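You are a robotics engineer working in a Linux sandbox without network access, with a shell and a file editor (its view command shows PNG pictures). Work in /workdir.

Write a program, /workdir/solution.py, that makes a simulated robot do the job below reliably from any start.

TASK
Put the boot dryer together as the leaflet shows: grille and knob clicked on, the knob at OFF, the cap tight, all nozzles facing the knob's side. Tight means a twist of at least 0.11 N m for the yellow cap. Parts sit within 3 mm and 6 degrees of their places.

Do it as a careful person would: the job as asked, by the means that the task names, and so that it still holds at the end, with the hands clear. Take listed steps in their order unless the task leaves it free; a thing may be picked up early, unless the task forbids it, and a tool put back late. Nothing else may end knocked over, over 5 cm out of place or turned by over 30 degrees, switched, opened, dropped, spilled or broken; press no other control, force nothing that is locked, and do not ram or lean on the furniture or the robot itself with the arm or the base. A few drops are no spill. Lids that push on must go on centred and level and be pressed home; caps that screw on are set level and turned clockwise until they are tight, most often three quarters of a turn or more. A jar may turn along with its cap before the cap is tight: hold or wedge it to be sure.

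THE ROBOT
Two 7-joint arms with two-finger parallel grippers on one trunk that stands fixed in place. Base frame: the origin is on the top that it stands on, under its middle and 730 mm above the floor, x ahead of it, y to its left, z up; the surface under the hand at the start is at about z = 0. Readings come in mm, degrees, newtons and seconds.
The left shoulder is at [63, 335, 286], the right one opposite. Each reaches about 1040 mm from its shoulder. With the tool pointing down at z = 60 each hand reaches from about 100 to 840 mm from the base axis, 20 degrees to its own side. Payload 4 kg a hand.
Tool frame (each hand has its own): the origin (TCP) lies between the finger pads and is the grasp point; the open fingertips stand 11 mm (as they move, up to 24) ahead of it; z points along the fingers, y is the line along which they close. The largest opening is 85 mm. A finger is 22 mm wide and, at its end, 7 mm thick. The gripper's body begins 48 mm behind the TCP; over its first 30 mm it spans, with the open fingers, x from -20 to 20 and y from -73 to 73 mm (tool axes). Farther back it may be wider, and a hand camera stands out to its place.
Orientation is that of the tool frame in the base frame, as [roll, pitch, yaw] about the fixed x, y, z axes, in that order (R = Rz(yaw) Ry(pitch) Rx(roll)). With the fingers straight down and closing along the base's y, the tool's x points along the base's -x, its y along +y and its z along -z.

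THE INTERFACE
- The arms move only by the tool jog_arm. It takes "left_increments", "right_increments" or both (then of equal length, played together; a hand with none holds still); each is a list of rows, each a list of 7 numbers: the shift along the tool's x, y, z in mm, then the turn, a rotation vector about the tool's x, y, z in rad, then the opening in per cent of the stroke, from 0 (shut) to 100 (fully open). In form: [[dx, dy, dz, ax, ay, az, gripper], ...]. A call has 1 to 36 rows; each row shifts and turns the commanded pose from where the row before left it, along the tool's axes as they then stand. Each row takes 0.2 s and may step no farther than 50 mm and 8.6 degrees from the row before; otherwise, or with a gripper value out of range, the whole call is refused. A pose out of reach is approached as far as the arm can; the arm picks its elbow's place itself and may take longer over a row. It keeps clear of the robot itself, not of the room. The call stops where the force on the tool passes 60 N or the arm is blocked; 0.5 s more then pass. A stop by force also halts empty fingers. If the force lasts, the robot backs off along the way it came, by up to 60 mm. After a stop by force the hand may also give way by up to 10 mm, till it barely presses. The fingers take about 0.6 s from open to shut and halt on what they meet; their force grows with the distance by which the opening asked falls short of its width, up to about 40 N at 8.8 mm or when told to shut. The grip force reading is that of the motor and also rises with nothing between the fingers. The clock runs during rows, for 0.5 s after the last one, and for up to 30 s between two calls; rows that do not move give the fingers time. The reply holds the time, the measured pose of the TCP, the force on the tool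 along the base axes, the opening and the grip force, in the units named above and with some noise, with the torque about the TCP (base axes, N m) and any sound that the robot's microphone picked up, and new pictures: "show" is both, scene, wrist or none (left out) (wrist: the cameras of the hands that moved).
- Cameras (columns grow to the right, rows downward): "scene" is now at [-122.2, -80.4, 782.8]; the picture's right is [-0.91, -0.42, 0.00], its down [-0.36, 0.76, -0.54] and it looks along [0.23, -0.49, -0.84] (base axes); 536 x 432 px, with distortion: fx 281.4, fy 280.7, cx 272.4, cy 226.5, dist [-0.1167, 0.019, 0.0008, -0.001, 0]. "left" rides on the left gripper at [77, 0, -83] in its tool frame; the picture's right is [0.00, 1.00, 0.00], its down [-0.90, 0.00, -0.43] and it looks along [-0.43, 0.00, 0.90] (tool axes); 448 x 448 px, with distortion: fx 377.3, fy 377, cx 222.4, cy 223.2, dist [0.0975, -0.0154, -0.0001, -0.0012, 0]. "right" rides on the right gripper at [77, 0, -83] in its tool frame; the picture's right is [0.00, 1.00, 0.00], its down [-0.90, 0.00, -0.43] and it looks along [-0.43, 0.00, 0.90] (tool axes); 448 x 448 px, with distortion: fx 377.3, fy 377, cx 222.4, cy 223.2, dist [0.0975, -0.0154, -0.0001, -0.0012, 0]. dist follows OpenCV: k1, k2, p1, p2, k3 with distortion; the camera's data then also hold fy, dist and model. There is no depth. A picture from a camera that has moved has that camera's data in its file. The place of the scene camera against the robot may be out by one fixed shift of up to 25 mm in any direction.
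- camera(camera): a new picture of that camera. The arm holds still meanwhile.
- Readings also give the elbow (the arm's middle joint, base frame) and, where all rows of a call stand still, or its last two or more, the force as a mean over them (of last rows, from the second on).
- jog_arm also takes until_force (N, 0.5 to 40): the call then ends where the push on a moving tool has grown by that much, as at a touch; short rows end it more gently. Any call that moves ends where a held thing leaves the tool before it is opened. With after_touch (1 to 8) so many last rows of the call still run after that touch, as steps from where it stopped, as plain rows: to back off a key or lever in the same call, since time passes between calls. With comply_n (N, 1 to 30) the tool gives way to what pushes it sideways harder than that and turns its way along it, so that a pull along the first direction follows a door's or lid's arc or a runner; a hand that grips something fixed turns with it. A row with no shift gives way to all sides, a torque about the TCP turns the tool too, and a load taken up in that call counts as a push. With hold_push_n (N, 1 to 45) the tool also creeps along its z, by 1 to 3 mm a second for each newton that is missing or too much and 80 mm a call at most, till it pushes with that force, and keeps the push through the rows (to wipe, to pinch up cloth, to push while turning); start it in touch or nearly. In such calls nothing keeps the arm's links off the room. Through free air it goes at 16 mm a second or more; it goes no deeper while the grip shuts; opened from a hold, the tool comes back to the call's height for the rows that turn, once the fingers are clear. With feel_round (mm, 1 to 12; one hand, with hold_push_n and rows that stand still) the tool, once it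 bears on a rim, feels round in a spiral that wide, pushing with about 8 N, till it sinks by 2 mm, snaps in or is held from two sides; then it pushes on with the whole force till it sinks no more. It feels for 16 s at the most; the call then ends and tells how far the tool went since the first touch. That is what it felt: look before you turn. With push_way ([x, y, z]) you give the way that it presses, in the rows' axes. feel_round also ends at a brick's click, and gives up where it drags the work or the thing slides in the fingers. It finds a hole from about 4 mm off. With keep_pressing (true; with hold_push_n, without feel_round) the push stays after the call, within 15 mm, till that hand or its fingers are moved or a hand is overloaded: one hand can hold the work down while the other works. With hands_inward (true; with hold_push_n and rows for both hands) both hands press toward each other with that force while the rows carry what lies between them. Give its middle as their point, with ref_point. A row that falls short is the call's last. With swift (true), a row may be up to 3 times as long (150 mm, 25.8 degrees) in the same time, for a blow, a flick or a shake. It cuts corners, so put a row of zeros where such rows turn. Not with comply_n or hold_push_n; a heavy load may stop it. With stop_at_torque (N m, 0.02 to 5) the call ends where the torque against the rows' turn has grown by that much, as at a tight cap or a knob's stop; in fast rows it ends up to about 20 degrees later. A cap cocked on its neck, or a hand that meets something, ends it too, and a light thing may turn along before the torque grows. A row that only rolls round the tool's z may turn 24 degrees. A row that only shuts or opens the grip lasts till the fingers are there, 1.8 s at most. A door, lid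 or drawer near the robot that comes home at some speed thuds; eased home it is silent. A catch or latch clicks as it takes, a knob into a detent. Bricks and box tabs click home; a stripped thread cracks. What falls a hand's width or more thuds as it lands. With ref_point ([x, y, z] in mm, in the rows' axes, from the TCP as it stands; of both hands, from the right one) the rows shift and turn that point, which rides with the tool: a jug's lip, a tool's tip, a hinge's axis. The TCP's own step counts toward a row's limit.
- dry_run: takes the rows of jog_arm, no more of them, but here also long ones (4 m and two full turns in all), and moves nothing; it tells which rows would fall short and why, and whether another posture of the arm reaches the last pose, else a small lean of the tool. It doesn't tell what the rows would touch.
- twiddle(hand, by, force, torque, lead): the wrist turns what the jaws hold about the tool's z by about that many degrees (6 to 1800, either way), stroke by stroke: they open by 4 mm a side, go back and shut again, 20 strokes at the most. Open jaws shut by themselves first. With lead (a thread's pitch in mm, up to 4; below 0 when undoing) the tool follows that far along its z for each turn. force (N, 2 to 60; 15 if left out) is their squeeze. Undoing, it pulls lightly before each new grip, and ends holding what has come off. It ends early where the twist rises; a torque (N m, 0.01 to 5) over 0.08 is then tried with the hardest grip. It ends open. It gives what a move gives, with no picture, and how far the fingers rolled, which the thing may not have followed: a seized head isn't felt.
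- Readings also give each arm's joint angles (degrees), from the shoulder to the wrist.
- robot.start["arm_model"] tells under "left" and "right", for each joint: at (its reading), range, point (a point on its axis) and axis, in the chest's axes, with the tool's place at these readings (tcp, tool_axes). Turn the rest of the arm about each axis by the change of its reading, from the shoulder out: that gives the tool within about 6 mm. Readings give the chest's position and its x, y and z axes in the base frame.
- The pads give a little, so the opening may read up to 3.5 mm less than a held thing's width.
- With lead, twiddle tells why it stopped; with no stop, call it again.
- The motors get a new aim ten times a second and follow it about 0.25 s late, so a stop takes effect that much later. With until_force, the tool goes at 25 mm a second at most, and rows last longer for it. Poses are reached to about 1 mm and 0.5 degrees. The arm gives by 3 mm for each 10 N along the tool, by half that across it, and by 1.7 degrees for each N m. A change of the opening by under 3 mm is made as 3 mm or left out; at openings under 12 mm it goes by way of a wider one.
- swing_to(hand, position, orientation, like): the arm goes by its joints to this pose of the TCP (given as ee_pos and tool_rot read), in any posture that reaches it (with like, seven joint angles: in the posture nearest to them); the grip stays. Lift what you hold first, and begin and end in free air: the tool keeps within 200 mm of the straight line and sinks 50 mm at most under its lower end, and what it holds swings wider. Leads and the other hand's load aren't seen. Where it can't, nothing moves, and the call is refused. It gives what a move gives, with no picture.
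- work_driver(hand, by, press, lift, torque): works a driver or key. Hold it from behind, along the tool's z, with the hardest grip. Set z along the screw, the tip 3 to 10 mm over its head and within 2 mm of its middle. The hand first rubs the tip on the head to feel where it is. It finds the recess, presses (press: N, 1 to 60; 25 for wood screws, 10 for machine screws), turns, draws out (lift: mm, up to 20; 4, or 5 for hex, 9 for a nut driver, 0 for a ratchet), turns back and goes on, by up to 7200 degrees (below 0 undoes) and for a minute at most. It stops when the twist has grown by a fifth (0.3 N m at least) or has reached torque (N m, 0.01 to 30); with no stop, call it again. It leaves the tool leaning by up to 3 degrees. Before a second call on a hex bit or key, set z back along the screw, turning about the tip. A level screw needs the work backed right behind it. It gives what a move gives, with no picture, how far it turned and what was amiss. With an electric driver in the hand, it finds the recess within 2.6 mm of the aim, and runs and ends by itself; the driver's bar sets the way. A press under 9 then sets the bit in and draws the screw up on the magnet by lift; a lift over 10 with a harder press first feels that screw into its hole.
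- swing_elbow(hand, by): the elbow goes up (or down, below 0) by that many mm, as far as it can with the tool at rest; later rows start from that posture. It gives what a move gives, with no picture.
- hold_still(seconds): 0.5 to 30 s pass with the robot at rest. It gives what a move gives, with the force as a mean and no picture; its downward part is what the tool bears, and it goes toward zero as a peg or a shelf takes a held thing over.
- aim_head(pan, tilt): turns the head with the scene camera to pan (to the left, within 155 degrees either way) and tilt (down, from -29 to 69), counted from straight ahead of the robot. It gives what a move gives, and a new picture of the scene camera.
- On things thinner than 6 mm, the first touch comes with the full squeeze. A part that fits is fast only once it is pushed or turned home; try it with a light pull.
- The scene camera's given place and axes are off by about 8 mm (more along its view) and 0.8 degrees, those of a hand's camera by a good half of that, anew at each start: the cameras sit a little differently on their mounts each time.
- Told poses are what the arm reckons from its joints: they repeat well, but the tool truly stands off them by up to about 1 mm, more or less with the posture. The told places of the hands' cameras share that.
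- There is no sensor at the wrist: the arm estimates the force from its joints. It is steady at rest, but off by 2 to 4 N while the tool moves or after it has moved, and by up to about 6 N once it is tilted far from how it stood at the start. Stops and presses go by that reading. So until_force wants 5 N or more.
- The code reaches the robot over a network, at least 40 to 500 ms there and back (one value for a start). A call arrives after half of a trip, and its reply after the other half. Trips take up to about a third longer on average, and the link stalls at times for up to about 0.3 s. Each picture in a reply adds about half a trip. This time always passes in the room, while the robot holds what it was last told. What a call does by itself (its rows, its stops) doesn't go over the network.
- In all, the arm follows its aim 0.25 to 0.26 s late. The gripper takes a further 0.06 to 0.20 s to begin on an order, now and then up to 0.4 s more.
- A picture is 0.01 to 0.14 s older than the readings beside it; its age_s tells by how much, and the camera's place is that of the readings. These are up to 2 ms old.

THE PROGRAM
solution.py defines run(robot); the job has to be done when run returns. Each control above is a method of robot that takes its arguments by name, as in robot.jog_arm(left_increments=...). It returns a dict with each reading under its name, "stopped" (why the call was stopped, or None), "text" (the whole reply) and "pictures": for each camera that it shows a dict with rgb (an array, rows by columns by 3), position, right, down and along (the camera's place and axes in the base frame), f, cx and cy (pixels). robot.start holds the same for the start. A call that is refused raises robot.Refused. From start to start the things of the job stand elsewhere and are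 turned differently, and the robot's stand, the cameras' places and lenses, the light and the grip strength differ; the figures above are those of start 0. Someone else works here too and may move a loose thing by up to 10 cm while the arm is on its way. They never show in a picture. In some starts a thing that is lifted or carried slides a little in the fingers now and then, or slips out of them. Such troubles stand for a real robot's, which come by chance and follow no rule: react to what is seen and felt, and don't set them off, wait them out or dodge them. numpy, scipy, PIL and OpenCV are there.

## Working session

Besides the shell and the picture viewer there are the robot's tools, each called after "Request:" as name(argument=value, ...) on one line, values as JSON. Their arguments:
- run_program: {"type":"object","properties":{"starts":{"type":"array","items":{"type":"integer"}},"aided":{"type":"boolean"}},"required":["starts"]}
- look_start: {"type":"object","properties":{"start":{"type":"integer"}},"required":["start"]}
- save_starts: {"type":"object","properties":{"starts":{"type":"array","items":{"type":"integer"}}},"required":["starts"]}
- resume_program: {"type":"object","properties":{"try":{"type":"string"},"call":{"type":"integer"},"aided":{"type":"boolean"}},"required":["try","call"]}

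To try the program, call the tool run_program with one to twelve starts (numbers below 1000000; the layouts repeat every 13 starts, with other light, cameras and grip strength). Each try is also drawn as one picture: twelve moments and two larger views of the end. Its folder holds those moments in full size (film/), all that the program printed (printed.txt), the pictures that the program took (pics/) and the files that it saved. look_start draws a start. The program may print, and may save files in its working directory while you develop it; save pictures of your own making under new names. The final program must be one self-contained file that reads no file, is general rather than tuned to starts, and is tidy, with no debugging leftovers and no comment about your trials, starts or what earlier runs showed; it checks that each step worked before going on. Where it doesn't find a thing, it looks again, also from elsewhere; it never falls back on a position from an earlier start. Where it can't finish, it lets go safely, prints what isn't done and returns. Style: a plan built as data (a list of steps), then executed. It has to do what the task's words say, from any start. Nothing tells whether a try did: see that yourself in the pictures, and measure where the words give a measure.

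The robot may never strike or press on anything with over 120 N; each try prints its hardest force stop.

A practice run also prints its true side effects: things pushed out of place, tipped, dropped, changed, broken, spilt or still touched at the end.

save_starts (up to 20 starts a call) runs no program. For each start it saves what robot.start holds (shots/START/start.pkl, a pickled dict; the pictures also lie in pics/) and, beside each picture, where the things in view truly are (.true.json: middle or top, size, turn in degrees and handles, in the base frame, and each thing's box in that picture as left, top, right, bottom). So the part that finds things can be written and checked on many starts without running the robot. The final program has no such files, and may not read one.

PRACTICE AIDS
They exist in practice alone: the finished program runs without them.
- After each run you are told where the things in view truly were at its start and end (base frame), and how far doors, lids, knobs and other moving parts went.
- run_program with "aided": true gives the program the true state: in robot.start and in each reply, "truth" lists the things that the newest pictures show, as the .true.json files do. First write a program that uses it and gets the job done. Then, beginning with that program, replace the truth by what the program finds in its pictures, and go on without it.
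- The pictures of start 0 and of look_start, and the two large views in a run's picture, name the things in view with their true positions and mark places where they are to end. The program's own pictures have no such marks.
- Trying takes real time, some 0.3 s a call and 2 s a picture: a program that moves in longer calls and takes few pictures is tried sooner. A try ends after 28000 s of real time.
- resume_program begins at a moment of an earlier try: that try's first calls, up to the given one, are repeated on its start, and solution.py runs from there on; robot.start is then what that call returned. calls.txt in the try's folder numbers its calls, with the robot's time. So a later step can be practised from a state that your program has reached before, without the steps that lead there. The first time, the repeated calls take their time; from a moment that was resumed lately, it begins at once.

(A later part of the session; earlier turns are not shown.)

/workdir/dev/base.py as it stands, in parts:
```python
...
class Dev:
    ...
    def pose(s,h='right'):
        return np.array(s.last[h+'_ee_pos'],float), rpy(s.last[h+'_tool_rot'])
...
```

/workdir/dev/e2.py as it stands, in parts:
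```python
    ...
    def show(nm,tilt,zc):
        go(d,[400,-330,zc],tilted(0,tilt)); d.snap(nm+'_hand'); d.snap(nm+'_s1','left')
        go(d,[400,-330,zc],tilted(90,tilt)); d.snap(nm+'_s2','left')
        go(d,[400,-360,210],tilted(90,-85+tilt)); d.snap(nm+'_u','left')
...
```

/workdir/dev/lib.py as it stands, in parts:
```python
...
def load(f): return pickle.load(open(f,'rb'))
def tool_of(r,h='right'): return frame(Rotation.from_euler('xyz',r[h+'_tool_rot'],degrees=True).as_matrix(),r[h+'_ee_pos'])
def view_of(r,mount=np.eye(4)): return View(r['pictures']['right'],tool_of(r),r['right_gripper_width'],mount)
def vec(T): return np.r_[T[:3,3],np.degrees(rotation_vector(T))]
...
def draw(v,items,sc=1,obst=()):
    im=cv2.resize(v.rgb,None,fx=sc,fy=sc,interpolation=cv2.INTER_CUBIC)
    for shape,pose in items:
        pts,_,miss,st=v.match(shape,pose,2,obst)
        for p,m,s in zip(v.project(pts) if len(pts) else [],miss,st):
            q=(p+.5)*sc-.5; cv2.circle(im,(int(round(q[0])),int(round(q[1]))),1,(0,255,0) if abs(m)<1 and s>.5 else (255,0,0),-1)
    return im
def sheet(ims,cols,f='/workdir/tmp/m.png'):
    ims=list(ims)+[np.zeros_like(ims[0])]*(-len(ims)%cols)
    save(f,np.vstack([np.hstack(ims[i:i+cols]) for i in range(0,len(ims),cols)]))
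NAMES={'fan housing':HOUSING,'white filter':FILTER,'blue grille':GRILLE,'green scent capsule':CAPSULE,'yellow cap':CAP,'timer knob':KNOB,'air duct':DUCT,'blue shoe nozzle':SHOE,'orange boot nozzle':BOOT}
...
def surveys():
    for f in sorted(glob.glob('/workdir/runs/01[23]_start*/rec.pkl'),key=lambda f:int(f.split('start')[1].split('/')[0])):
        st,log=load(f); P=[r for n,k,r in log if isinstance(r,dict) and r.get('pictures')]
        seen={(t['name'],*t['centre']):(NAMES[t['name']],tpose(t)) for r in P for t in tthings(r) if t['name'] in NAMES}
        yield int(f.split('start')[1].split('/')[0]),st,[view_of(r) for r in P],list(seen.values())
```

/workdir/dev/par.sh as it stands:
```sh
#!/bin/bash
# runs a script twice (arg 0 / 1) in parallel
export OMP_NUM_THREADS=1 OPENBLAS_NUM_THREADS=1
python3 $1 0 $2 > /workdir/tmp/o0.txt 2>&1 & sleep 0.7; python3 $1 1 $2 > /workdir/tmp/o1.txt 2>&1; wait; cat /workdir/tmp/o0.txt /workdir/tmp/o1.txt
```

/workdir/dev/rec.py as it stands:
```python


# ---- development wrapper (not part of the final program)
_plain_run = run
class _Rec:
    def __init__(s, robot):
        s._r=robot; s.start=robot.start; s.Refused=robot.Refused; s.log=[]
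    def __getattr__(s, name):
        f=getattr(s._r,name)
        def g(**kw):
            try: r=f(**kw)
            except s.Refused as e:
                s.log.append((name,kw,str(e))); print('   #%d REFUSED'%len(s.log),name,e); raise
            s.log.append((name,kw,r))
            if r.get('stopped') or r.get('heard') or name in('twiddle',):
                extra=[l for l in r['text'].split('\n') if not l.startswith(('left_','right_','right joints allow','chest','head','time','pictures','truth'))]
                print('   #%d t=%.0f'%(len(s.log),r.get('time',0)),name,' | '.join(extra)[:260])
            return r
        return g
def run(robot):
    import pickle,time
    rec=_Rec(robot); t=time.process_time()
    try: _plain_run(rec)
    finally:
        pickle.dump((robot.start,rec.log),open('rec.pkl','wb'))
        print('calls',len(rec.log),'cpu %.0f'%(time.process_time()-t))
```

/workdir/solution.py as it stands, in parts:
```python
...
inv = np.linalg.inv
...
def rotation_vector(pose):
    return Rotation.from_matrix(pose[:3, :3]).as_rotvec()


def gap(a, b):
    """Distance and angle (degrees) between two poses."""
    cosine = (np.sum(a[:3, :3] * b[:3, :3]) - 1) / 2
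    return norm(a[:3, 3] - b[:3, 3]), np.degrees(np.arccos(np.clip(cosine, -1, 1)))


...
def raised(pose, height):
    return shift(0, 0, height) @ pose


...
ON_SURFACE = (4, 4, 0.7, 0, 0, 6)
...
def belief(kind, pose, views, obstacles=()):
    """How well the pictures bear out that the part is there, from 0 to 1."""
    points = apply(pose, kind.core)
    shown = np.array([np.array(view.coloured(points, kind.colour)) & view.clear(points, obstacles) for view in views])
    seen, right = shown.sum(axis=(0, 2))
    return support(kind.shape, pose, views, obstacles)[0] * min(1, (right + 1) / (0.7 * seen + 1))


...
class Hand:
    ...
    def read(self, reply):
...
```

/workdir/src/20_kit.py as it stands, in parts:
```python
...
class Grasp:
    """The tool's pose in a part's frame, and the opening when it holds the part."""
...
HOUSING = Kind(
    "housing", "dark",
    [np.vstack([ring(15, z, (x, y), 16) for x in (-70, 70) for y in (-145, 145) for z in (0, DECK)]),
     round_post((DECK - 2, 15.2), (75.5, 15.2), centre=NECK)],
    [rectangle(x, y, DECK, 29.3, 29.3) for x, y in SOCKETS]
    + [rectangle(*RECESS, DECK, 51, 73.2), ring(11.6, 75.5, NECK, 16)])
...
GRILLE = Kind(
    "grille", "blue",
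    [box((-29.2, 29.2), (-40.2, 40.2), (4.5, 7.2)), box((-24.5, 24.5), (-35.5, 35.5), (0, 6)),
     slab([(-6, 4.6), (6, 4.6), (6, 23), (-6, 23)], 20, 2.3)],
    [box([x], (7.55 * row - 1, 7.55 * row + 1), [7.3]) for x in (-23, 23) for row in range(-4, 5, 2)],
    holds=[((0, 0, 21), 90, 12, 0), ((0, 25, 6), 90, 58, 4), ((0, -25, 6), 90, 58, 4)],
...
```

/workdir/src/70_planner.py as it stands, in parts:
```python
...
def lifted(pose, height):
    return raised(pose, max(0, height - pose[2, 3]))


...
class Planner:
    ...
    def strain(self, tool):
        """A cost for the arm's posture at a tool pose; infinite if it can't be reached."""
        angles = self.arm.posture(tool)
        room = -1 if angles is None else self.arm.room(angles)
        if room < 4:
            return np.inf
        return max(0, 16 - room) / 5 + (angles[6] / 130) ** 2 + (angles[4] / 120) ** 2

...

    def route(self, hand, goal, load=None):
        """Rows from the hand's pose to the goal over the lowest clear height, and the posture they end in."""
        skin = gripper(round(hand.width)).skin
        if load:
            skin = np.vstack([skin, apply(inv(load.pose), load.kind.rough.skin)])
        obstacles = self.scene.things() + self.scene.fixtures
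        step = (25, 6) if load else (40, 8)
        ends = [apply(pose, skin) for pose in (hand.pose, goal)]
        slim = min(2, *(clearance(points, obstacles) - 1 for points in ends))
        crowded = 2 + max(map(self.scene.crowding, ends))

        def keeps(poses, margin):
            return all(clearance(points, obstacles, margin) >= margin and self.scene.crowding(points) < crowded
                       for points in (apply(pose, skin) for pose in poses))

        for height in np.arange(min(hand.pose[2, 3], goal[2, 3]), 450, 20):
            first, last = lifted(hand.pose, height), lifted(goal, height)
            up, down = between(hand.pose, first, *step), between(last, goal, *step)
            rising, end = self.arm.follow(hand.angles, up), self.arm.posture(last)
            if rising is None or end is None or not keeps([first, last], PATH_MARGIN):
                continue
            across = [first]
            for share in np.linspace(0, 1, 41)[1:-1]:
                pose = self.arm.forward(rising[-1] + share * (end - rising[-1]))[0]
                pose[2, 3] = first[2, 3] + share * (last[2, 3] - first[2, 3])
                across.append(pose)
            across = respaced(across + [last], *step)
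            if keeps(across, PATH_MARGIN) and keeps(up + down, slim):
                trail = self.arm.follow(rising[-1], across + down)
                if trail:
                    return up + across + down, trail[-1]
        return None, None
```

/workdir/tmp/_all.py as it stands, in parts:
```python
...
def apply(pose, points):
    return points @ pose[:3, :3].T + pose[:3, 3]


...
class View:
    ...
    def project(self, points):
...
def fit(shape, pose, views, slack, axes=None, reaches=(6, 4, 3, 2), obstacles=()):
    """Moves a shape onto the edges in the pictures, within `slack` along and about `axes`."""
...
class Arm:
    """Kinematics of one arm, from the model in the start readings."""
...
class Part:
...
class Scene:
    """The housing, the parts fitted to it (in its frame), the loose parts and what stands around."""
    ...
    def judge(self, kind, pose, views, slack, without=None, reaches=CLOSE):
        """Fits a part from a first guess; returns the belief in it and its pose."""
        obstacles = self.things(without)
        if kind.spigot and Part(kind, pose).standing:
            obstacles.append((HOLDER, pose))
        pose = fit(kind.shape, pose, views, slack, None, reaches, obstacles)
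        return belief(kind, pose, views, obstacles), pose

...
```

```bash
cd /workdir && python3 - <<'E'
p='/workdir/src/70_planner.py'; s=open(p).read()
s=s.replace('''    def route(self, hand''','''    def ceiling(self, tool):
        """How high the tool can rise straight up from a pose."""
        while tool[2, 3] < 450 and self.strain(raised(tool, 30)) < np.inf:
            tool = raised(tool, 20)
        return tool[2, 3]

    def route(self, hand''')
s=s.replace('''        for height in np.arange(min(hand.pose[2, 3], goal[2, 3]), 450, 20):
            first, last = lifted(hand.pose, height), lifted(goal, height)
''','''        ceilings = [(pose, self.ceiling(pose)) for pose in (hand.pose, goal)]
        for height in np.arange(min(hand.pose[2, 3], goal[2, 3]), 450, 20):
            first, last = (lifted(pose, min(height, ceiling)) for pose, ceiling in ceilings)
''')
s=s.replace('''                pose[2, 3] = first[2, 3] + share * (last[2, 3] - first[2, 3])
                across.append(pose)
''','''                pose[2, 3] = first[2, 3] + share * (last[2, 3] - first[2, 3])
                across.append(lifted(pose, np.interp(share, (0, 0.4, 0.6, 1), (first[2, 3], height, height, last[2, 3]))))
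''')
open(p,'w').write(s)
E
dev/par.sh tmp/p.py | grep -o -E "^[0-9]+ [0-9]+s|[a-z]+ t[0-9]+ z[0-9]+ c[0-9.]+ j-?[0-9]+ h[0-9]+ r?[A-Z]+|NONE.{8}" | tr '\n' ';'
cat > dev/build.sh <<'E'
#!/bin/bash
# dev/build.sh [final]
cd /workdir
if [ "$1" = final ]; then cat src/*.py > solution.py; else cat src/*.py dev/rec.py > solution.py; fi
python3 -m py_compile solution.py && wc -l solution.py
E
chmod +x dev/build.sh
python3 - <<'E'
p='/workdir/dev/rec.py'
open(p,'w').write('''

# ---- development wrapper (not part of the final program)
_plain_run = run
_LOG = []
_NOTES = []
class _Rec:
    def __init__(s, robot):
        s._r=robot; s.start=robot.start; s.Refused=robot.Refused; s.log=_LOG
    def __getattr__(s, name):
        f=getattr(s._r,name)
        def g(**kw):
            try: r=f(**kw)
            except s.Refused as e:
                s.log.append((name,kw,str(e))); _say('REFUSED',name,e); raise
            s.log.append((name,kw,r))
            if r.get('stopped') or r.get('heard'):
                _say(name,'z %.1f'%r['right_ee_pos'][2],str(r.get('stopped'))[:110].replace('stopped in ','').replace(' (right hand)','').split(';')[0],r.get('heard') or '')
            return r
        return g
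def _say(*a):
    t=next((r.get('time',0) for n,k,r in reversed(_LOG) if isinstance(r,dict)),0)
    _NOTES.append('#%d t=%.0f '%(len(_LOG),t)+' '.join(map(str,a)))
_print=print
def print(*a):
    _say(*a)
    if not str(a[0]).isupper(): _print('#%d'%len(_LOG),*[str(x)[:150] for x in a])
def _v(T): return None if T is None else np.round(np.r_[T[:3,3],np.degrees(rotation_vector(T))],1).tolist()
_STATES=[]
def _wrap(cls,name,show=None):
    f=getattr(cls,name)
    def g(self,*a,**k):
        if show is None:
            _say('>',name,*[getattr(x,'title',None) or getattr(getattr(x,'kind',x),'name','') for x in a]); return f(self,*a,**k)
        return show(self,f,a,k)
    setattr(cls,name,g)
for _n in('carry_out','pick','put','set_aside','search','unwind','look_around','survey','grip_in_place'): _wrap(Job,_n)
def _tl(self,f,a,k):
    old=self.load.pose; kind=self.load.kind; b0=belief(kind,a[0].tool@inv(old),[a[0]]); r=f(self,*a,**k)
    T=a[0].tool@inv(self.load.pose); _say('   load',kind.name,'%.2f->%.2f'%(b0,belief(kind,T,[a[0]])),_v(old@inv(self.load.pose))); return r
def _th(self,f,a,k):
    r=f(self,*a,**k); _say('   housing',_v(inv(a[1])@r@a[1])); return r
def _ts(self,f,a,k):
    r=f(self,*a,**k)
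    if r is not a[1]: _say('   support',_v(inv(a[1])@r))
    return r
def _lo(self,f,a,k):
    old=a[0].pose; r=f(self,*a,**k); p=a[0]
    _say('   locate',r,'%.2f'%self.scene.judge(p.kind,p.pose,a[1],ON_SURFACE,p)[0],_v(p.pose),'d',np.round(gap(old,p.pose),1)); return r
def _lk(self,f,a,k):
    r=f(self,*a,**k); sc=self.scene
    _STATES.append(dict(call=len(_LOG),mount=self.hand.mount,housing=sc.housing,loose=[(p.kind.name,p.pose) for p in sc.loose],fitted=[(p.kind.name,p.pose) for p in sc.fitted],
        holders=list(sc.holders),clutter=sc.clutter.data,extent=sc.extent,load=self.load and (self.load.kind.name,self.load.pose,self.load.width))); return r
def _ad(self,f,a,k):
    r=f(self,*a,**k); p=a[0]; _say('   found',p.kind.name,_v(p.pose),'%.2f'%self.judge(p.kind,p.pose,a[1],ON_SURFACE,p)[0]); return r
_wrap(Job,'track_load',_tl); _wrap(Job,'track_housing',_th); _wrap(Job,'track_support',_ts); _wrap(Job,'locate',_lo); _wrap(Job,'look',_lk); _wrap(Scene,'add',_ad)
def run(robot):
    import pickle,time
    rec=_Rec(robot); t=time.process_time()
    try: _plain_run(rec)
    finally:
        pickle.dump((robot.start,rec.log),open('rec.pkl','wb')); pickle.dump(_STATES,open('states.pkl','wb'))
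        open('notes.txt','w').write('\\n'.join(_NOTES)+'\\n')
        _print('calls',len(rec.log),'cpu %.0f'%(time.process_time()-t))
''')
E
dev/build.sh
```

```text
14 9s;16 8s;18 7s;20 7s;22 7s;24 7s;13 8s;15 7s;17 6s;19 6s;21 7s;23 7s;25 7s;1677 solution.py
```

Request:
run_program(starts=[1,2])

```text
start 1: the program ran to its end; ended at 420 s after 187 calls; force stops 0; side effects: none; picture: runs/017_start1/film.png
truly, at the start (base frame, mm): fan housing middle [212.0, -505.0, 38.0], turned 87.0 degrees; air duct middle [230.0, -875.0, 51.0], turned 95.0 degrees; air duct middle [151.0, -882.0, 51.0], turned 95.0 degrees; air duct middle [224.0, -803.0, 51.0], turned 95.0 degrees; air duct middle [144.0, -810.0, 51.0], turned 95.0 degrees; air duct middle [217.0, -731.0, 51.0], turned 95.0 degrees; air duct middle [137.0, -738.0, 51.0], turned 95.0 degrees; orange boot nozzle middle [208.0, -216.0, 56.0], turned 109.0 degrees; blue shoe nozzle middle [165.0, -159.0, 59.0], turned 109.0 degrees; orange boot nozzle middle [164.0, -88.0, 56.0], turned 109.0 degrees; blue shoe nozzle middle [120.0, -31.0, 59.0], turned 109.0 degrees; green scent capsule middle [420.0, -315.0, 21.0], turned 116.0 degrees; blue grille middle [385.0, -686.0, 12.0], turned 74.0 degrees; yellow cap middle [275.0, -136.0, 13.0], turned 80.0 degrees; timer knob middle [353.0, -100.0, 9.0], turned 129.0 degrees; red side board middle [390.0, 170.0, 43.0], turned 90.0 degrees
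truly, at the end (base frame, mm): fan housing middle [212.0, -505.0, 38.0], turned 87.0 degrees; air duct middle [230.0, -875.0, 51.0], turned 95.0 degrees; air duct middle [151.0, -882.0, 51.0], turned 95.0 degrees; air duct middle [144.0, -810.0, 51.0], turned 95.0 degrees; air duct middle [217.0, -731.0, 51.0], turned 95.0 degrees; air duct middle [137.0, -738.0, 51.0], turned 95.0 degrees; orange boot nozzle middle [208.0, -216.0, 56.0], turned 109.0 degrees; blue shoe nozzle middle [165.0, -159.0, 59.0], turned 109.0 degrees; orange boot nozzle middle [164.0, -88.0, 56.0], turned 109.0 degrees; blue shoe nozzle middle [120.0, -31.0, 59.0], turned 109.0 degrees; white filter middle [245.0, -596.0, 51.0], turned 87.0 degrees; green scent capsule middle [420.0, -315.0, 21.0], turned 116.0 degrees; blue grille middle [385.0, -686.0, 12.0], turned 74.0 degrees; yellow cap middle [275.0, -136.0, 13.0], turned 80.0 degrees; timer knob middle [353.0, -100.0, 9.0], turned 129.0 degrees; red side board middle [390.0, 170.0, 43.0], turned 90.0 degrees
#61 Trying again to lay the filter in the recess: the filter is not in its place.
#79 Trying again to lay the filter in the recess: the fingers did not close on the filter.
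#96 Trying again to lay the filter in the recess: the fingers did not close on the filter.
#111 Trying again to lay the filter in the recess: the fingers did not close on the filter.
#129 Trying again to lay the filter in the recess: the fingers did not close on the filter.
#147 Trying again to lay the filter in the recess: the fingers did not close on the filter.
#167 Trying again to lay the filter in the recess: the fingers did not close on the filter.
#185 Trying again to lay the filter in the recess: the fingers did not close on the filter.
#185 Could not lay the filter in the recess: it did not work after several attempts.
#185 Not done: lay the filter in the recess; set the grille over the filter; click the grille on; put the capsule in the neck; set the cap on the neck; screw the cap
calls 187 cpu 37

start 2: the program ran to its end; ended at 324 s after 128 calls; force stops 0; side effects: boots grille is still touched; picture: runs/017_start2/film.png
truly, at the start (base frame, mm): fan housing middle [213.0, -571.0, 38.0], turned 86.0 degrees; air duct middle [285.0, -939.0, 51.0], turned 107.0 degrees; air duct middle [209.0, -962.0, 51.0], turned 107.0 degrees; air duct middle [264.0, -870.0, 51.0], turned 107.0 degrees; air duct middle [188.0, -893.0, 51.0], turned 107.0 degrees; air duct middle [244.0, -801.0, 51.0], turned 107.0 degrees; air duct middle [167.0, -824.0, 51.0], turned 107.0 degrees; orange boot nozzle middle [227.0, -356.0, 56.0], turned 97.0 degrees; blue shoe nozzle middle [195.0, -291.0, 59.0], turned 97.0 degrees; orange boot nozzle middle [209.0, -221.0, 56.0], turned 97.0 degrees; blue shoe nozzle middle [178.0, -156.0, 59.0], turned 97.0 degrees; white filter middle [377.0, -871.0, 8.0], turned 84.0 degrees; green scent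 capsule middle [422.0, -453.0, 21.0], turned 102.0 degrees; blue grille middle [378.0, -775.0, 12.0], turned 84.0 degrees; yellow cap middle [332.0, -325.0, 13.0], turned 99.0 degrees; timer knob middle [366.0, -200.0, 9.0], turned 167.0 degrees
truly, at the end (base frame, mm): fan housing middle [213.0, -571.0, 38.0], turned 86.0 degrees; orange boot nozzle middle [227.0, -356.0, 56.0], turned 97.0 degrees; blue shoe nozzle middle [195.0, -291.0, 59.0], turned 97.0 degrees; orange boot nozzle middle [209.0, -221.0, 56.0], turned 97.0 degrees; blue shoe nozzle middle [178.0, -156.0, 59.0], turned 97.0 degrees; white filter middle [243.0, -664.0, 51.0], turned 86.0 degrees; green scent capsule middle [422.0, -453.0, 21.0], turned 102.0 degrees; blue grille middle [244.0, -665.0, 120.0], turned 86.0 degrees; yellow cap middle [332.0, -325.0, 13.0], turned 99.0 degrees; timer knob middle [366.0, -200.0, 9.0], turned 167.0 degrees; duct holder middle [226.0, -881.0, 13.0], turned 107.0 degrees; leaflet middle [-87.0, -848.0, 133.0], turned 91.0 degrees; red side board middle [390.0, 70.0, 43.0], turned 90.0 degrees; red side board middle [336.0, 70.0, 43.0], turned 90.0 degrees; nozzle holder middle [191.0, -257.0, 13.0], turned 97.0 degrees; divider middle [282.0, 70.0, 43.0], turned 90.0 degrees
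#31 Trying again to find the housing and the parts: no clear path was found.
#61 Trying again to find the housing and the parts: no clear path was found.
#128 Could not set the grille over the filter: there is no place to set the grille down.
#128 Not done: set the grille over the filter; click the grille on; put the capsule in the neck; set the cap on the neck; screw the cap tight; set the knob on the sh
#128 While clearing the hand: there is no place to set the grille down
calls 128 cpu 52
```

```bash
cd /workdir; head -60 runs/017_start1/notes.txt | cut -c1-170; echo ......; grep -v found runs/017_start2/notes.txt | cut -c1-170
```

```text
#0 t=0 > carry_out find the housing and the parts
#4 t=17 > survey
#12 t=29 > unwind 
#15 t=37 > unwind 
#18 t=42 > look_around  
#18 t=42 > unwind 
#27 t=70    found boot nozzle [142.1, -94.6, 5.4, -0.0, -0.0, 18.9] 0.84
#27 t=70    found boot nozzle [185.9, -222.7, 5.6, 0.0, -0.0, 18.4] 0.82
#27 t=70    found grille [385.2, -684.5, 2.8, 0.0, 0.0, 163.6] 0.81
#27 t=70    found shoe nozzle [119.9, -30.4, 5.8, 0.0, -0.0, 17.1] 0.91
#27 t=70    found shoe nozzle [163.6, -158.9, 4.6, 0.0, -0.0, 19.4] 0.90
#27 t=70    found capsule [419.4, -314.0, 1.0, 0.0, -0.0, -2.1] 0.87
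#27 t=70    found cap [274.8, -135.1, 0.4, 0.0, 0.0, 0.7] 0.66
#27 t=70    found duct [229.6, -873.6, 6.2, -0.0, -0.0, 95.2] 0.94
#27 t=70    found duct [222.9, -802.0, 6.5, -0.0, -0.0, 5.3] 0.92
#27 t=70    found duct [143.6, -809.3, 6.5, -0.0, 0.0, 95.1] 0.90
#27 t=70    found duct [216.4, -730.3, 6.7, -0.0, -0.0, 5.0] 0.89
#27 t=70    found duct [150.0, -881.1, 6.1, -0.0, -0.0, 5.3] 0.87
#27 t=70    found duct [136.9, -737.8, 6.4, -0.0, 0.0, 94.5] 0.79
#27 t=70    found knob [352.4, -99.4, -0.1, 0.0, -0.0, 36.9] 0.85
#27 t=70    found filter [335.9, -794.5, 0.2, 0.0, -0.0, -15.7] 0.77
#27 t=70 > carry_out lay the filter in the recess
#27 t=70 > pick filter filter
#27 t=70 > unwind 
#31 t=98    locate True 0.94 [336.3, -794.2, -0.4, -0.0, -0.0, -15.8] d [0.8 0.1]
#37 t=106    locate True 0.86 [336.5, -794.0, 0.2, 0.0, -0.0, -15.8] d [0.7 0. ]
#39 t=110 > put  
#44 t=118    load filter 0.88->0.96 [-0.1, -0.2, 0.2, 0.2, 0.0, -0.0]
#44 t=118    housing [-0.1, 0.9, 0.0, 0.0, 0.0, -0.0]
#48 t=123    load filter 0.63->0.97 [-0.3, -0.1, 0.5, 0.0, 0.0, -0.0]
#48 t=123    housing [0.2, 0.2, -0.0, 0.0, -0.0, -0.2]
#52 t=130 jog_arm z 86.7 row 9: the force on the tool changed by as much as was asked 
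#55 t=134 SEATED filter 0.0 [ 0. -0.  0.] 0.0
#55 t=134 > look_around 
#61 t=148 SEATED filter 0.0 [ 0. -0.  0.] 0.0
#61 t=148 Trying again to lay the filter in the recess: the filter is not in its place.
#61 t=148 > search filter
#62 t=149 > look_around 
#68 t=166    found filter [244.0, -596.7, 55.6, 0.0, 0.0, 176.8] 0.82
#68 t=166 > pick filter filter
#70 t=175    locate True 0.95 [243.3, -596.7, 55.0, -0.4, -0.9, 176.7] d [0.9 0.6]
#76 t=184    locate True 0.89 [243.3, -595.1, 52.4, 0.1, -0.3, 176.7] d [3.1 0.5]
#79 t=190 Trying again to lay the filter in the recess: the fingers did not close on the filter.
#79 t=190 > search filter
#80 t=191 > look_around 
#86 t=204    found filter [243.9, -596.9, 55.3, 0.0, 0.0, 176.7] 0.82
#86 t=204 > pick filter filter
#88 t=213    locate True 0.95 [243.4, -596.7, 55.0, -0.5, -1.0, 176.7] d [0.6 0.7]
#93 t=220    locate True 0.88 [243.1, -595.2, 52.3, 0.0, -0.1, 176.8] d [3.1 0.7]
#96 t=226 Trying again to lay the filter in the recess: the fingers did not close on the filter.
#96 t=226 > search filter
#97 t=228 > look_around 
#103 t=241    found filter [244.1, -596.7, 55.3, 0.0, 0.0, 176.8] 0.84
#103 t=241 > pick filter filter
#105 t=250    locate True 0.95 [243.3, -596.7, 54.9, -0.5, -1.0, 176.7] d [1.  0.8]
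#108 t=255    locate True 0.88 [243.0, -595.0, 52.1, 0.2, -0.3, 176.7] d [3.3 0.7]
#111 t=260 Trying again to lay the filter in the recess: the fingers did not close on the filter.
#111 t=260 > search filter
#112 t=262 > look_around 
#118 t=275    found filter [244.0, -596.6, 55.8, 0.0, 0.0, 176.8] 0.79
......
#0 t=0 > carry_out find the housing and the parts
#4 t=16 > survey
#12 t=29 > unwind 
#15 t=37 > unwind 
#18 t=42 > look_around  
#18 t=42 > unwind 
#25 t=65 > unwind 
#29 t=74 > survey   
#29 t=74 > unwind 
#35 t=96 > survey
#43 t=108 > unwind 
#46 t=116 > unwind 
#49 t=121 > look_around  
#49 t=121 > unwind 
#58 t=154 > survey   
#58 t=154 > unwind 
#65 t=191 > survey
#73 t=203 > unwind 
#76 t=211 > unwind 
#79 t=216 > look_around  
#79 t=216 > unwind 
#88 t=249 > carry_out lay the filter in the recess
#88 t=249 > pick filter filter
#90 t=265    locate True 0.94 [378.0, -869.9, -2.2, -0.0, -0.0, -5.8] d [1.4 0.3]
#96 t=273    locate True 0.84 [377.7, -869.9, -1.6, 0.0, -0.0, -5.8] d [0.6 0. ]
#98 t=277 > put  
#103 t=285    load filter 0.76->0.97 [-0.3, -0.2, -0.1, 0.1, 0.1, 0.1]
#103 t=285    housing [-0.5, 0.6, -0.1, -0.0, 0.0, 0.0]
#107 t=290    load filter 0.71->0.98 [0.3, -0.0, 0.3, 0.1, -0.0, 0.0]
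#107 t=290    housing [0.3, 0.2, -0.2, -0.0, 0.0, 0.1]
#111 t=296 jog_arm z 86.6 row 8: the force on the tool changed by as much as was asked 
#114 t=301 SEATED filter 0.92 [-0.  -1.4  1.5] 0.7
#114 t=301 > carry_out set the grille over the filter
#114 t=301 > pick grille grille
#116 t=305    locate True 0.81 [378.1, -773.8, -1.2, -0.0, -0.0, -5.5] d [2.2 0.2]
#121 t=312    locate True 0.74 [377.9, -774.0, 0.0, -0.0, 0.0, -5.6] d [1.3 0.1]
#123 t=316 > put  
#128 t=324    load grille 0.43->0.62 [0.1, 1.6, 6.6, 12.2, -0.2, -0.0]
#128 t=324    housing [-0.0, 0.1, -0.1, -0.0, -0.0, 0.0]
#128 t=324 > set_aside 
#128 t=324 Could not set the grille over the filter: there is no place to set the grille down.
#128 t=324 Not done: set the grille over the filter; click the grille on; put the capsule in the neck; set the cap on the neck; screw the cap tight; set the knob on the s
#128 t=324 > set_aside
#128 t=324 While clearing the hand: there is no place to set the grille down
```

```bash
cd /workdir && cat >> dev/lib.py <<'E'
KN={k.name:k for k in NAMES.values()}
class Run:
    def __init__(s,d):
        d=glob.glob('/workdir/runs/'+d)[-1]; s.dir=d
        s.start,s.log=load(d+'/rec.pkl'); s.states={x['call']:x for x in load(d+'/states.pkl')}; s.arm=Arm(s.start,'right'); s.looks=sorted(s.states)
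        s.mount=s.states[s.looks[-1]]['mount']
    def view(s,n): return view_of(s.log[n-1][2],s.mount)
    def scene(s,n):
        x=s.states[max(c for c in s.looks if c<=n)]; sc=Scene(s.arm); sc.housing=x['housing']; sc.loose=[Part(KN[k],p) for k,p in x['loose']]; sc.fitted=[Part(KN[k],p) for k,p in x['fitted']]
        sc.holders=x['holders']; sc.clutter=cKDTree(x['clutter']); sc.extent=x['extent']; return sc
    def load(s,n):
        x=s.states[n]['load']; return x and Grasp(KN[x[0]],x[1],x[2])
    def show(s,calls,cols=4,sc=1,over=True):
        ims=[]
        for n in calls:
            v=s.view(n); S=s.scene(n); L=s.load(n); items=[]
            if over and S.housing is not None:
                items=[(HOUSING.shape,S.housing)]+[(p.kind.shape,p.pose) for p in S.loose]+[(p.kind.shape,S.housing@p.pose) for p in S.fitted]
                if L: items.append((L.kind.shape,v.tool@inv(L.pose)))
            im=draw(v,items,sc).copy(); cv2.putText(im,'#%d'%n,(5,20),0,.7,(255,0,255),2); ims.append(im)
        sheet(ims,min(cols,len(ims)))
    def hand(s,n):
        class H: pass
        r=s.log[n-1][2]; h=H(); h.pose=tool_of(r); h.angles=np.array(r['right_joint angles'],float); h.width=r['right_gripper_width']; return h
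E
cat > tmp/c.py <<'E'
exec(open('/workdir/dev/lib.py').read())
a=Run('017_start1'); b=Run('017_start2')
a.show([44,48,55,57],sc=1); m=cv2.imread('tmp/m.png')
b.show([114,116,121,128],sc=1); cv2.imwrite('tmp/m.png',np.vstack([m,cv2.imread('tmp/m.png')]))
for R in (a,b):
  print(vec(R.mount))
  for i,(n,k,r) in enumerate(R.log[:36]): print(i+1,n,len(k.get('right_increments',[])),r['time'],r['right_ee_pos'],r['right_joint angles']) if R is b else 0
E
python3 tmp/c.py
```

```text
[-2.95  2.01  5.95  0.26  0.01 -0.01]
[ 1.55  0.35 -5.58 -0.18  0.13 -0.48]
1 jog_arm 0 0.9 [387.7, -450.4, 369.1] [48.9, 18.2, 93.1, 91.6, -18.1, 89.5, -135.5]
2 jog_arm 0 3.6 [387.7, -450.3, 369.1] [48.9, 18.2, 93.1, 91.6, -18.1, 89.5, -135.5]
3 jog_arm 1 4.5 [387.7, -450.4, 369.1] [48.9, 18.2, 93.1, 91.6, -18.1, 89.5, -135.5]
4 swing_to 0 16.1 [280.0, -939.9, 345.2] [-79.8, 48.3, -0.7, 28.9, -19.5, 98.4, 75.8]
5 jog_arm 3 17.6 [280.1, -939.8, 345.3] [-79.5, 48.1, -0.5, 29.2, -19.2, 98.2, 75.8]
6 jog_arm 1 18.6 [280.1, -939.9, 345.2] [-79.5, 48.1, -0.5, 29.2, -19.2, 98.2, 75.8]
7 jog_arm 7 21.0 [280.4, -760.2, 345.5] [-77.1, 18.8, -2.4, 80.1, -19.2, 76.6, 78.6]
8 jog_arm 1 22.0 [280.4, -760.2, 345.4] [-77.1, 18.9, -2.4, 80.0, -19.2, 76.7, 78.5]
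9 jog_arm 7 24.3 [280.4, -579.7, 344.5] [-70.7, -4.2, -5.0, 106.9, -19.5, 69.9, 71.2]
10 jog_arm 1 25.3 [280.4, -580.2, 344.5] [-70.8, -4.0, -4.9, 106.8, -19.5, 70.0, 71.3]
11 jog_arm 7 27.6 [279.7, -399.1, 344.6] [-65.7, -27.2, -16.0, 120.5, -23.5, 73.6, 55.0]
12 jog_arm 1 28.6 [279.9, -399.7, 344.7] [-65.7, -27.0, -15.9, 120.5, -23.5, 73.7, 55.1]
13 swing_to 0 33.8 [364.1, -178.0, 339.5] [24.0, 4.2, -2.5, 96.1, 0.1, 79.6, -26.5]
14 jog_arm 5 35.6 [279.8, -220.2, 345.3] [29.5, -21.6, -8.0, 118.8, 9.9, 66.7, -39.9]
15 jog_arm 1 36.6 [279.9, -220.1, 345.3] [29.5, -21.5, -7.9, 118.8, 9.9, 66.8, -39.9]
16 swing_to 0 38.9 [340.3, -138.2, 339.8] [29.7, 4.4, -4.8, 95.9, 0.3, 79.9, -34.6]
17 jog_arm 5 40.9 [279.3, -39.6, 345.4] [48.7, 1.3, -20.3, 101.8, 20.4, 70.6, -74.6]
18 jog_arm 1 41.9 [279.5, -39.8, 345.4] [48.6, 1.3, -20.2, 101.8, 20.3, 70.6, -74.5]
19 swing_to 0 53.9 [213.9, -632.7, 340.0] [-57.6, 4.1, 5.9, 96.2, -0.2, 79.8, -66.3]
20 jog_arm 5 55.7 [136.9, -633.3, 264.0] [-77.2, 7.5, 8.2, 107.9, -10.0, 70.9, -50.9]
21 jog_arm 1 56.6 [136.9, -633.3, 264.0] [-77.2, 7.4, 8.2, 108.0, -10.0, 70.8, -50.8]
22 jog_arm 12 60.0 [230.0, -612.1, 282.8] [-62.7, 1.5, -4.8, 110.0, 1.5, 63.5, -12.8]
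23 jog_arm 1 61.0 [229.8, -612.2, 282.8] [-62.7, 1.5, -4.7, 110.0, 1.5, 63.5, -12.8]
24 jog_arm 9 63.7 [336.3, -654.3, 231.7] [-53.0, 38.6, -12.5, 71.6, 10.5, 95.6, 5.3]
25 jog_arm 1 64.7 [336.2, -654.4, 231.7] [-53.0, 38.6, -12.5, 71.6, 10.4, 95.5, 5.3]
26 jog_arm 6 66.8 [281.1, -589.1, 340.0] [-62.4, 4.8, -13.9, 95.6, 1.1, 79.8, 13.5]
27 swing_to 0 71.3 [287.9, -581.6, 339.5] [-49.2, 4.1, -1.3, 96.3, 0.1, 79.5, 82.8]
28 jog_arm 4 72.9 [251.5, -541.9, 283.9] [-52.1, -1.1, 1.2, 112.4, -5.1, 68.9, 90.3]
29 jog_arm 1 73.8 [251.7, -542.0, 283.8] [-52.1, -1.0, 1.2, 112.3, -5.1, 68.9, 90.2]
30 jog_arm 4 86.7 [288.1, -582.8, 340.5] [-48.7, 4.2, -0.5, 96.0, 0.0, 79.8, 83.1]
31 swing_to 0 88.6 [213.7, -633.2, 340.2] [-55.7, 4.1, 8.6, 96.2, -0.9, 79.9, 64.3]
32 jog_arm 0 89.6 [213.8, -633.1, 340.2] [-55.7, 4.0, 8.5, 96.2, -0.8, 79.9, 64.4]
33 jog_arm 0 90.6 [213.8, -633.1, 340.2] [-55.7, 4.0, 8.5, 96.2, -0.8, 79.9, 64.4]
34 jog_arm 1 91.6 [214.1, -633.5, 344.9] [-55.6, 3.9, 8.6, 95.5, -0.8, 80.7, 64.4]
35 swing_to 0 95.5 [280.0, -940.0, 344.6] [-79.3, 48.3, 1.0, 28.9, -20.6, 98.6, 75.8]
36 jog_arm 3 96.9 [279.9, -939.8, 345.8] [-79.3, 48.5, 0.9, 28.2, -20.5, 99.1, 76.1]
```

View /workdir/tmp/m.png

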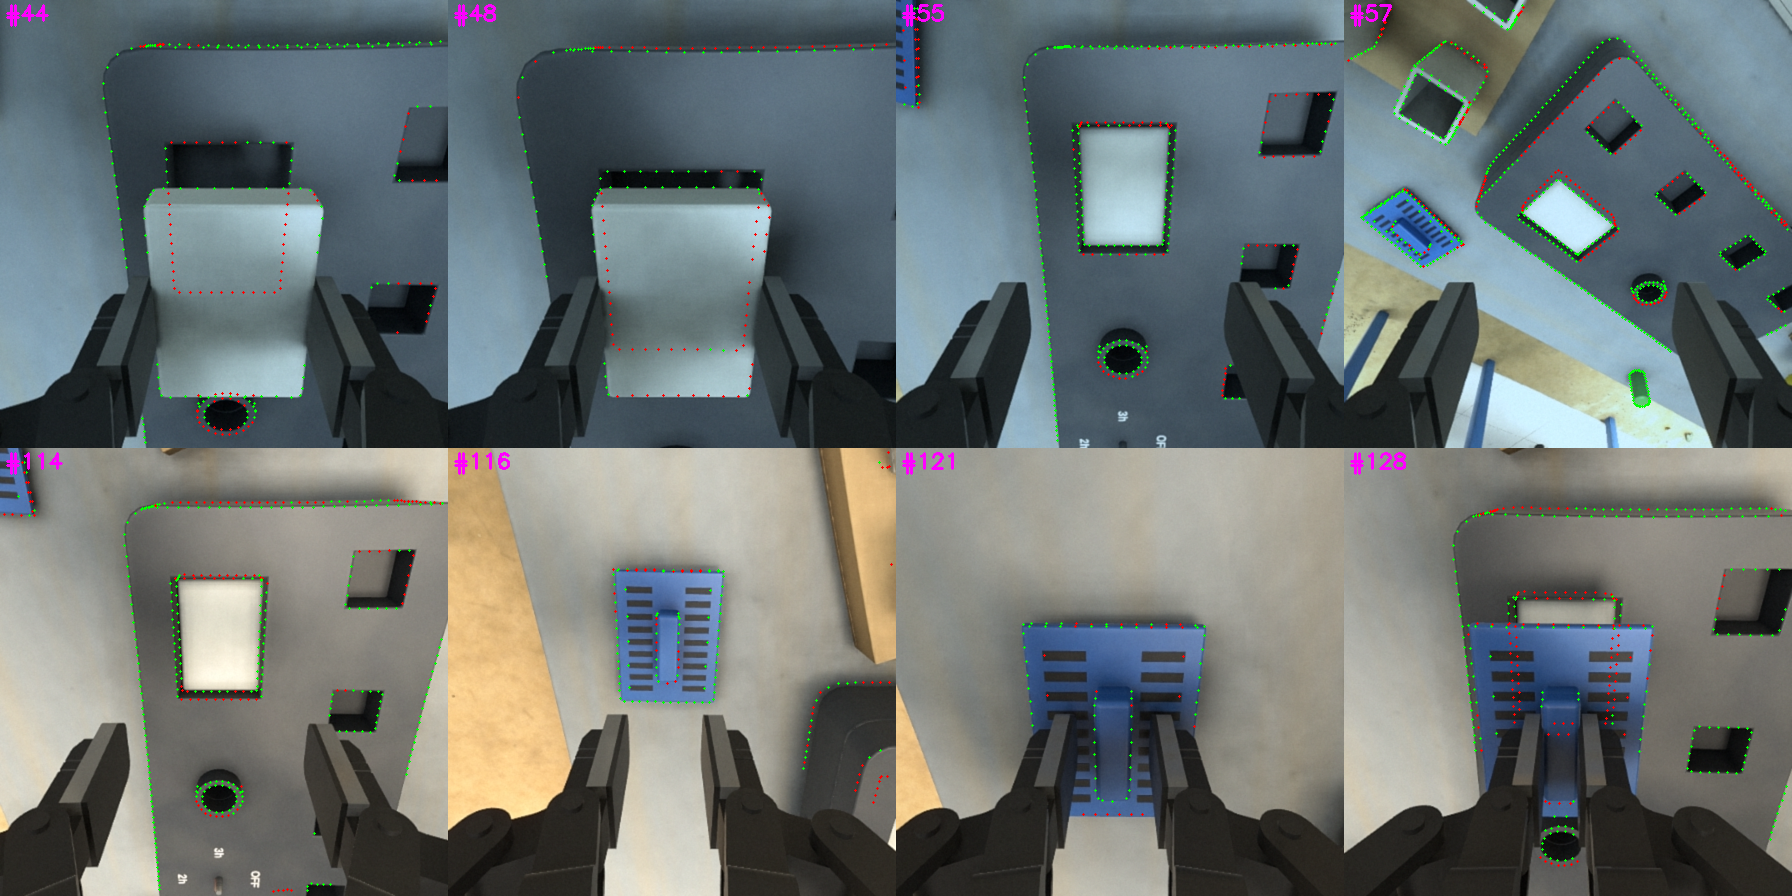

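```bash
cd /workdir && grep found runs/017_start2/notes.txt | cut -c1-120; cat > tmp/c.py <<'E'
exec(open('/workdir/dev/lib.py').read())
a=Run('017_start1'); b=Run('017_start2')
print(vec(a.scene(55).housing),vec(b.scene(114).housing))
def ortho(v,T,z,xr=(-40,40),yr=(-50,50),s=8):
    xs=np.arange(*xr,1/s); ys=np.arange(*yr,1/s)[::-1]
    g=np.stack(np.broadcast_arrays(xs[None],ys[:,None],z),-1)
    im=cv2.remap(v.rgb,v.project(apply(T,g)).astype(np.float32),None,cv2.INTER_CUBIC)
    o=im.copy()
    for x in range(xr[0],xr[1],10): cv2.line(o,((x-xr[0])*s,0),((x-xr[0])*s,9999),(255,255,255),1); cv2.putText(im,str(x),((x-xr[0])*s,12),0,.4,(255,0,0),1)
    for y in range(yr[0],yr[1],10): cv2.line(o,(0,(yr[1]-y)*s),(9999,(yr[1]-y)*s),(255,255,255),1); cv2.putText(im,str(y),(0,(yr[1]-y)*s),0,.4,(255,0,0),1)
    return (im*.75+o*.25).astype(np.uint8)
P=[p.pose for p in b.scene(121).loose if p.kind is GRILLE][0]
V=[b.view(n) for n in (116,121)]
P=fit(GRILLE.shape,P,V,ON_SURFACE); print(vec(P))
sheet([ortho(V[0],P,7.2),ortho(V[1],P,7.2),ortho(V[1],P,23)],3)
E
python3 tmp/c.py
```

```text
#29 t=74    found boot nozzle [186.5, -224.4, 6.2, 0.0, -0.0, 7.4] 0.88
#29 t=74    found boot nozzle [204.5, -358.9, 6.6, -0.0, -0.0, 7.5] 0.87
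#29 t=74    found grille [378.0, -774.9, 0.7, -0.0, -0.0, -5.3] 0.84
#29 t=74    found shoe nozzle [177.6, -157.3, 5.7, 0.0, -0.0, 6.2] 0.89
#29 t=74    found capsule [422.1, -453.4, -0.0, -0.0, -0.0, 1.5] 0.88
#29 t=74    found cap [331.9, -325.1, 0.1, -0.0, 0.0, -0.1] 0.90
#29 t=74    found duct [285.4, -939.0, 4.9, 0.0, 0.0, 16.9] 0.97
#29 t=74    found duct [167.2, -824.1, 5.2, -0.0, 0.0, 16.9] 0.94
#29 t=74    found duct [209.0, -962.2, 5.4, -0.0, -0.0, 16.4] 0.93
#29 t=74    found duct [243.8, -801.1, 5.6, 0.0, 0.0, 16.9] 0.93
#29 t=74    found duct [264.6, -870.0, 5.1, 0.0, 0.0, 17.1] 0.92
#29 t=74    found duct [188.1, -893.3, 5.5, -0.0, -0.0, 16.6] 0.91
#29 t=74    found knob [365.0, -200.3, -0.1, -0.0, 0.0, 77.8] 0.86
#29 t=74    found filter [378.1, -870.8, -1.2, 0.0, -0.0, -5.5] 0.74
#31 t=89 Trying again to find the housing and the parts: no clear path was found.
#61 t=184 Trying again to find the housing and the parts: no clear path was found.
#88 t=249    found shoe nozzle [195.0, -291.2, 5.1, 0.0, -0.0, 8.8] 0.61
[ 212.5  -503.39    0.57    0.      0.     -3.28] [ 212.49 -570.57   -1.24    0.      0.     -4.02]
[ 377.82 -773.98    0.05   -0.     -0.     -5.48]
```

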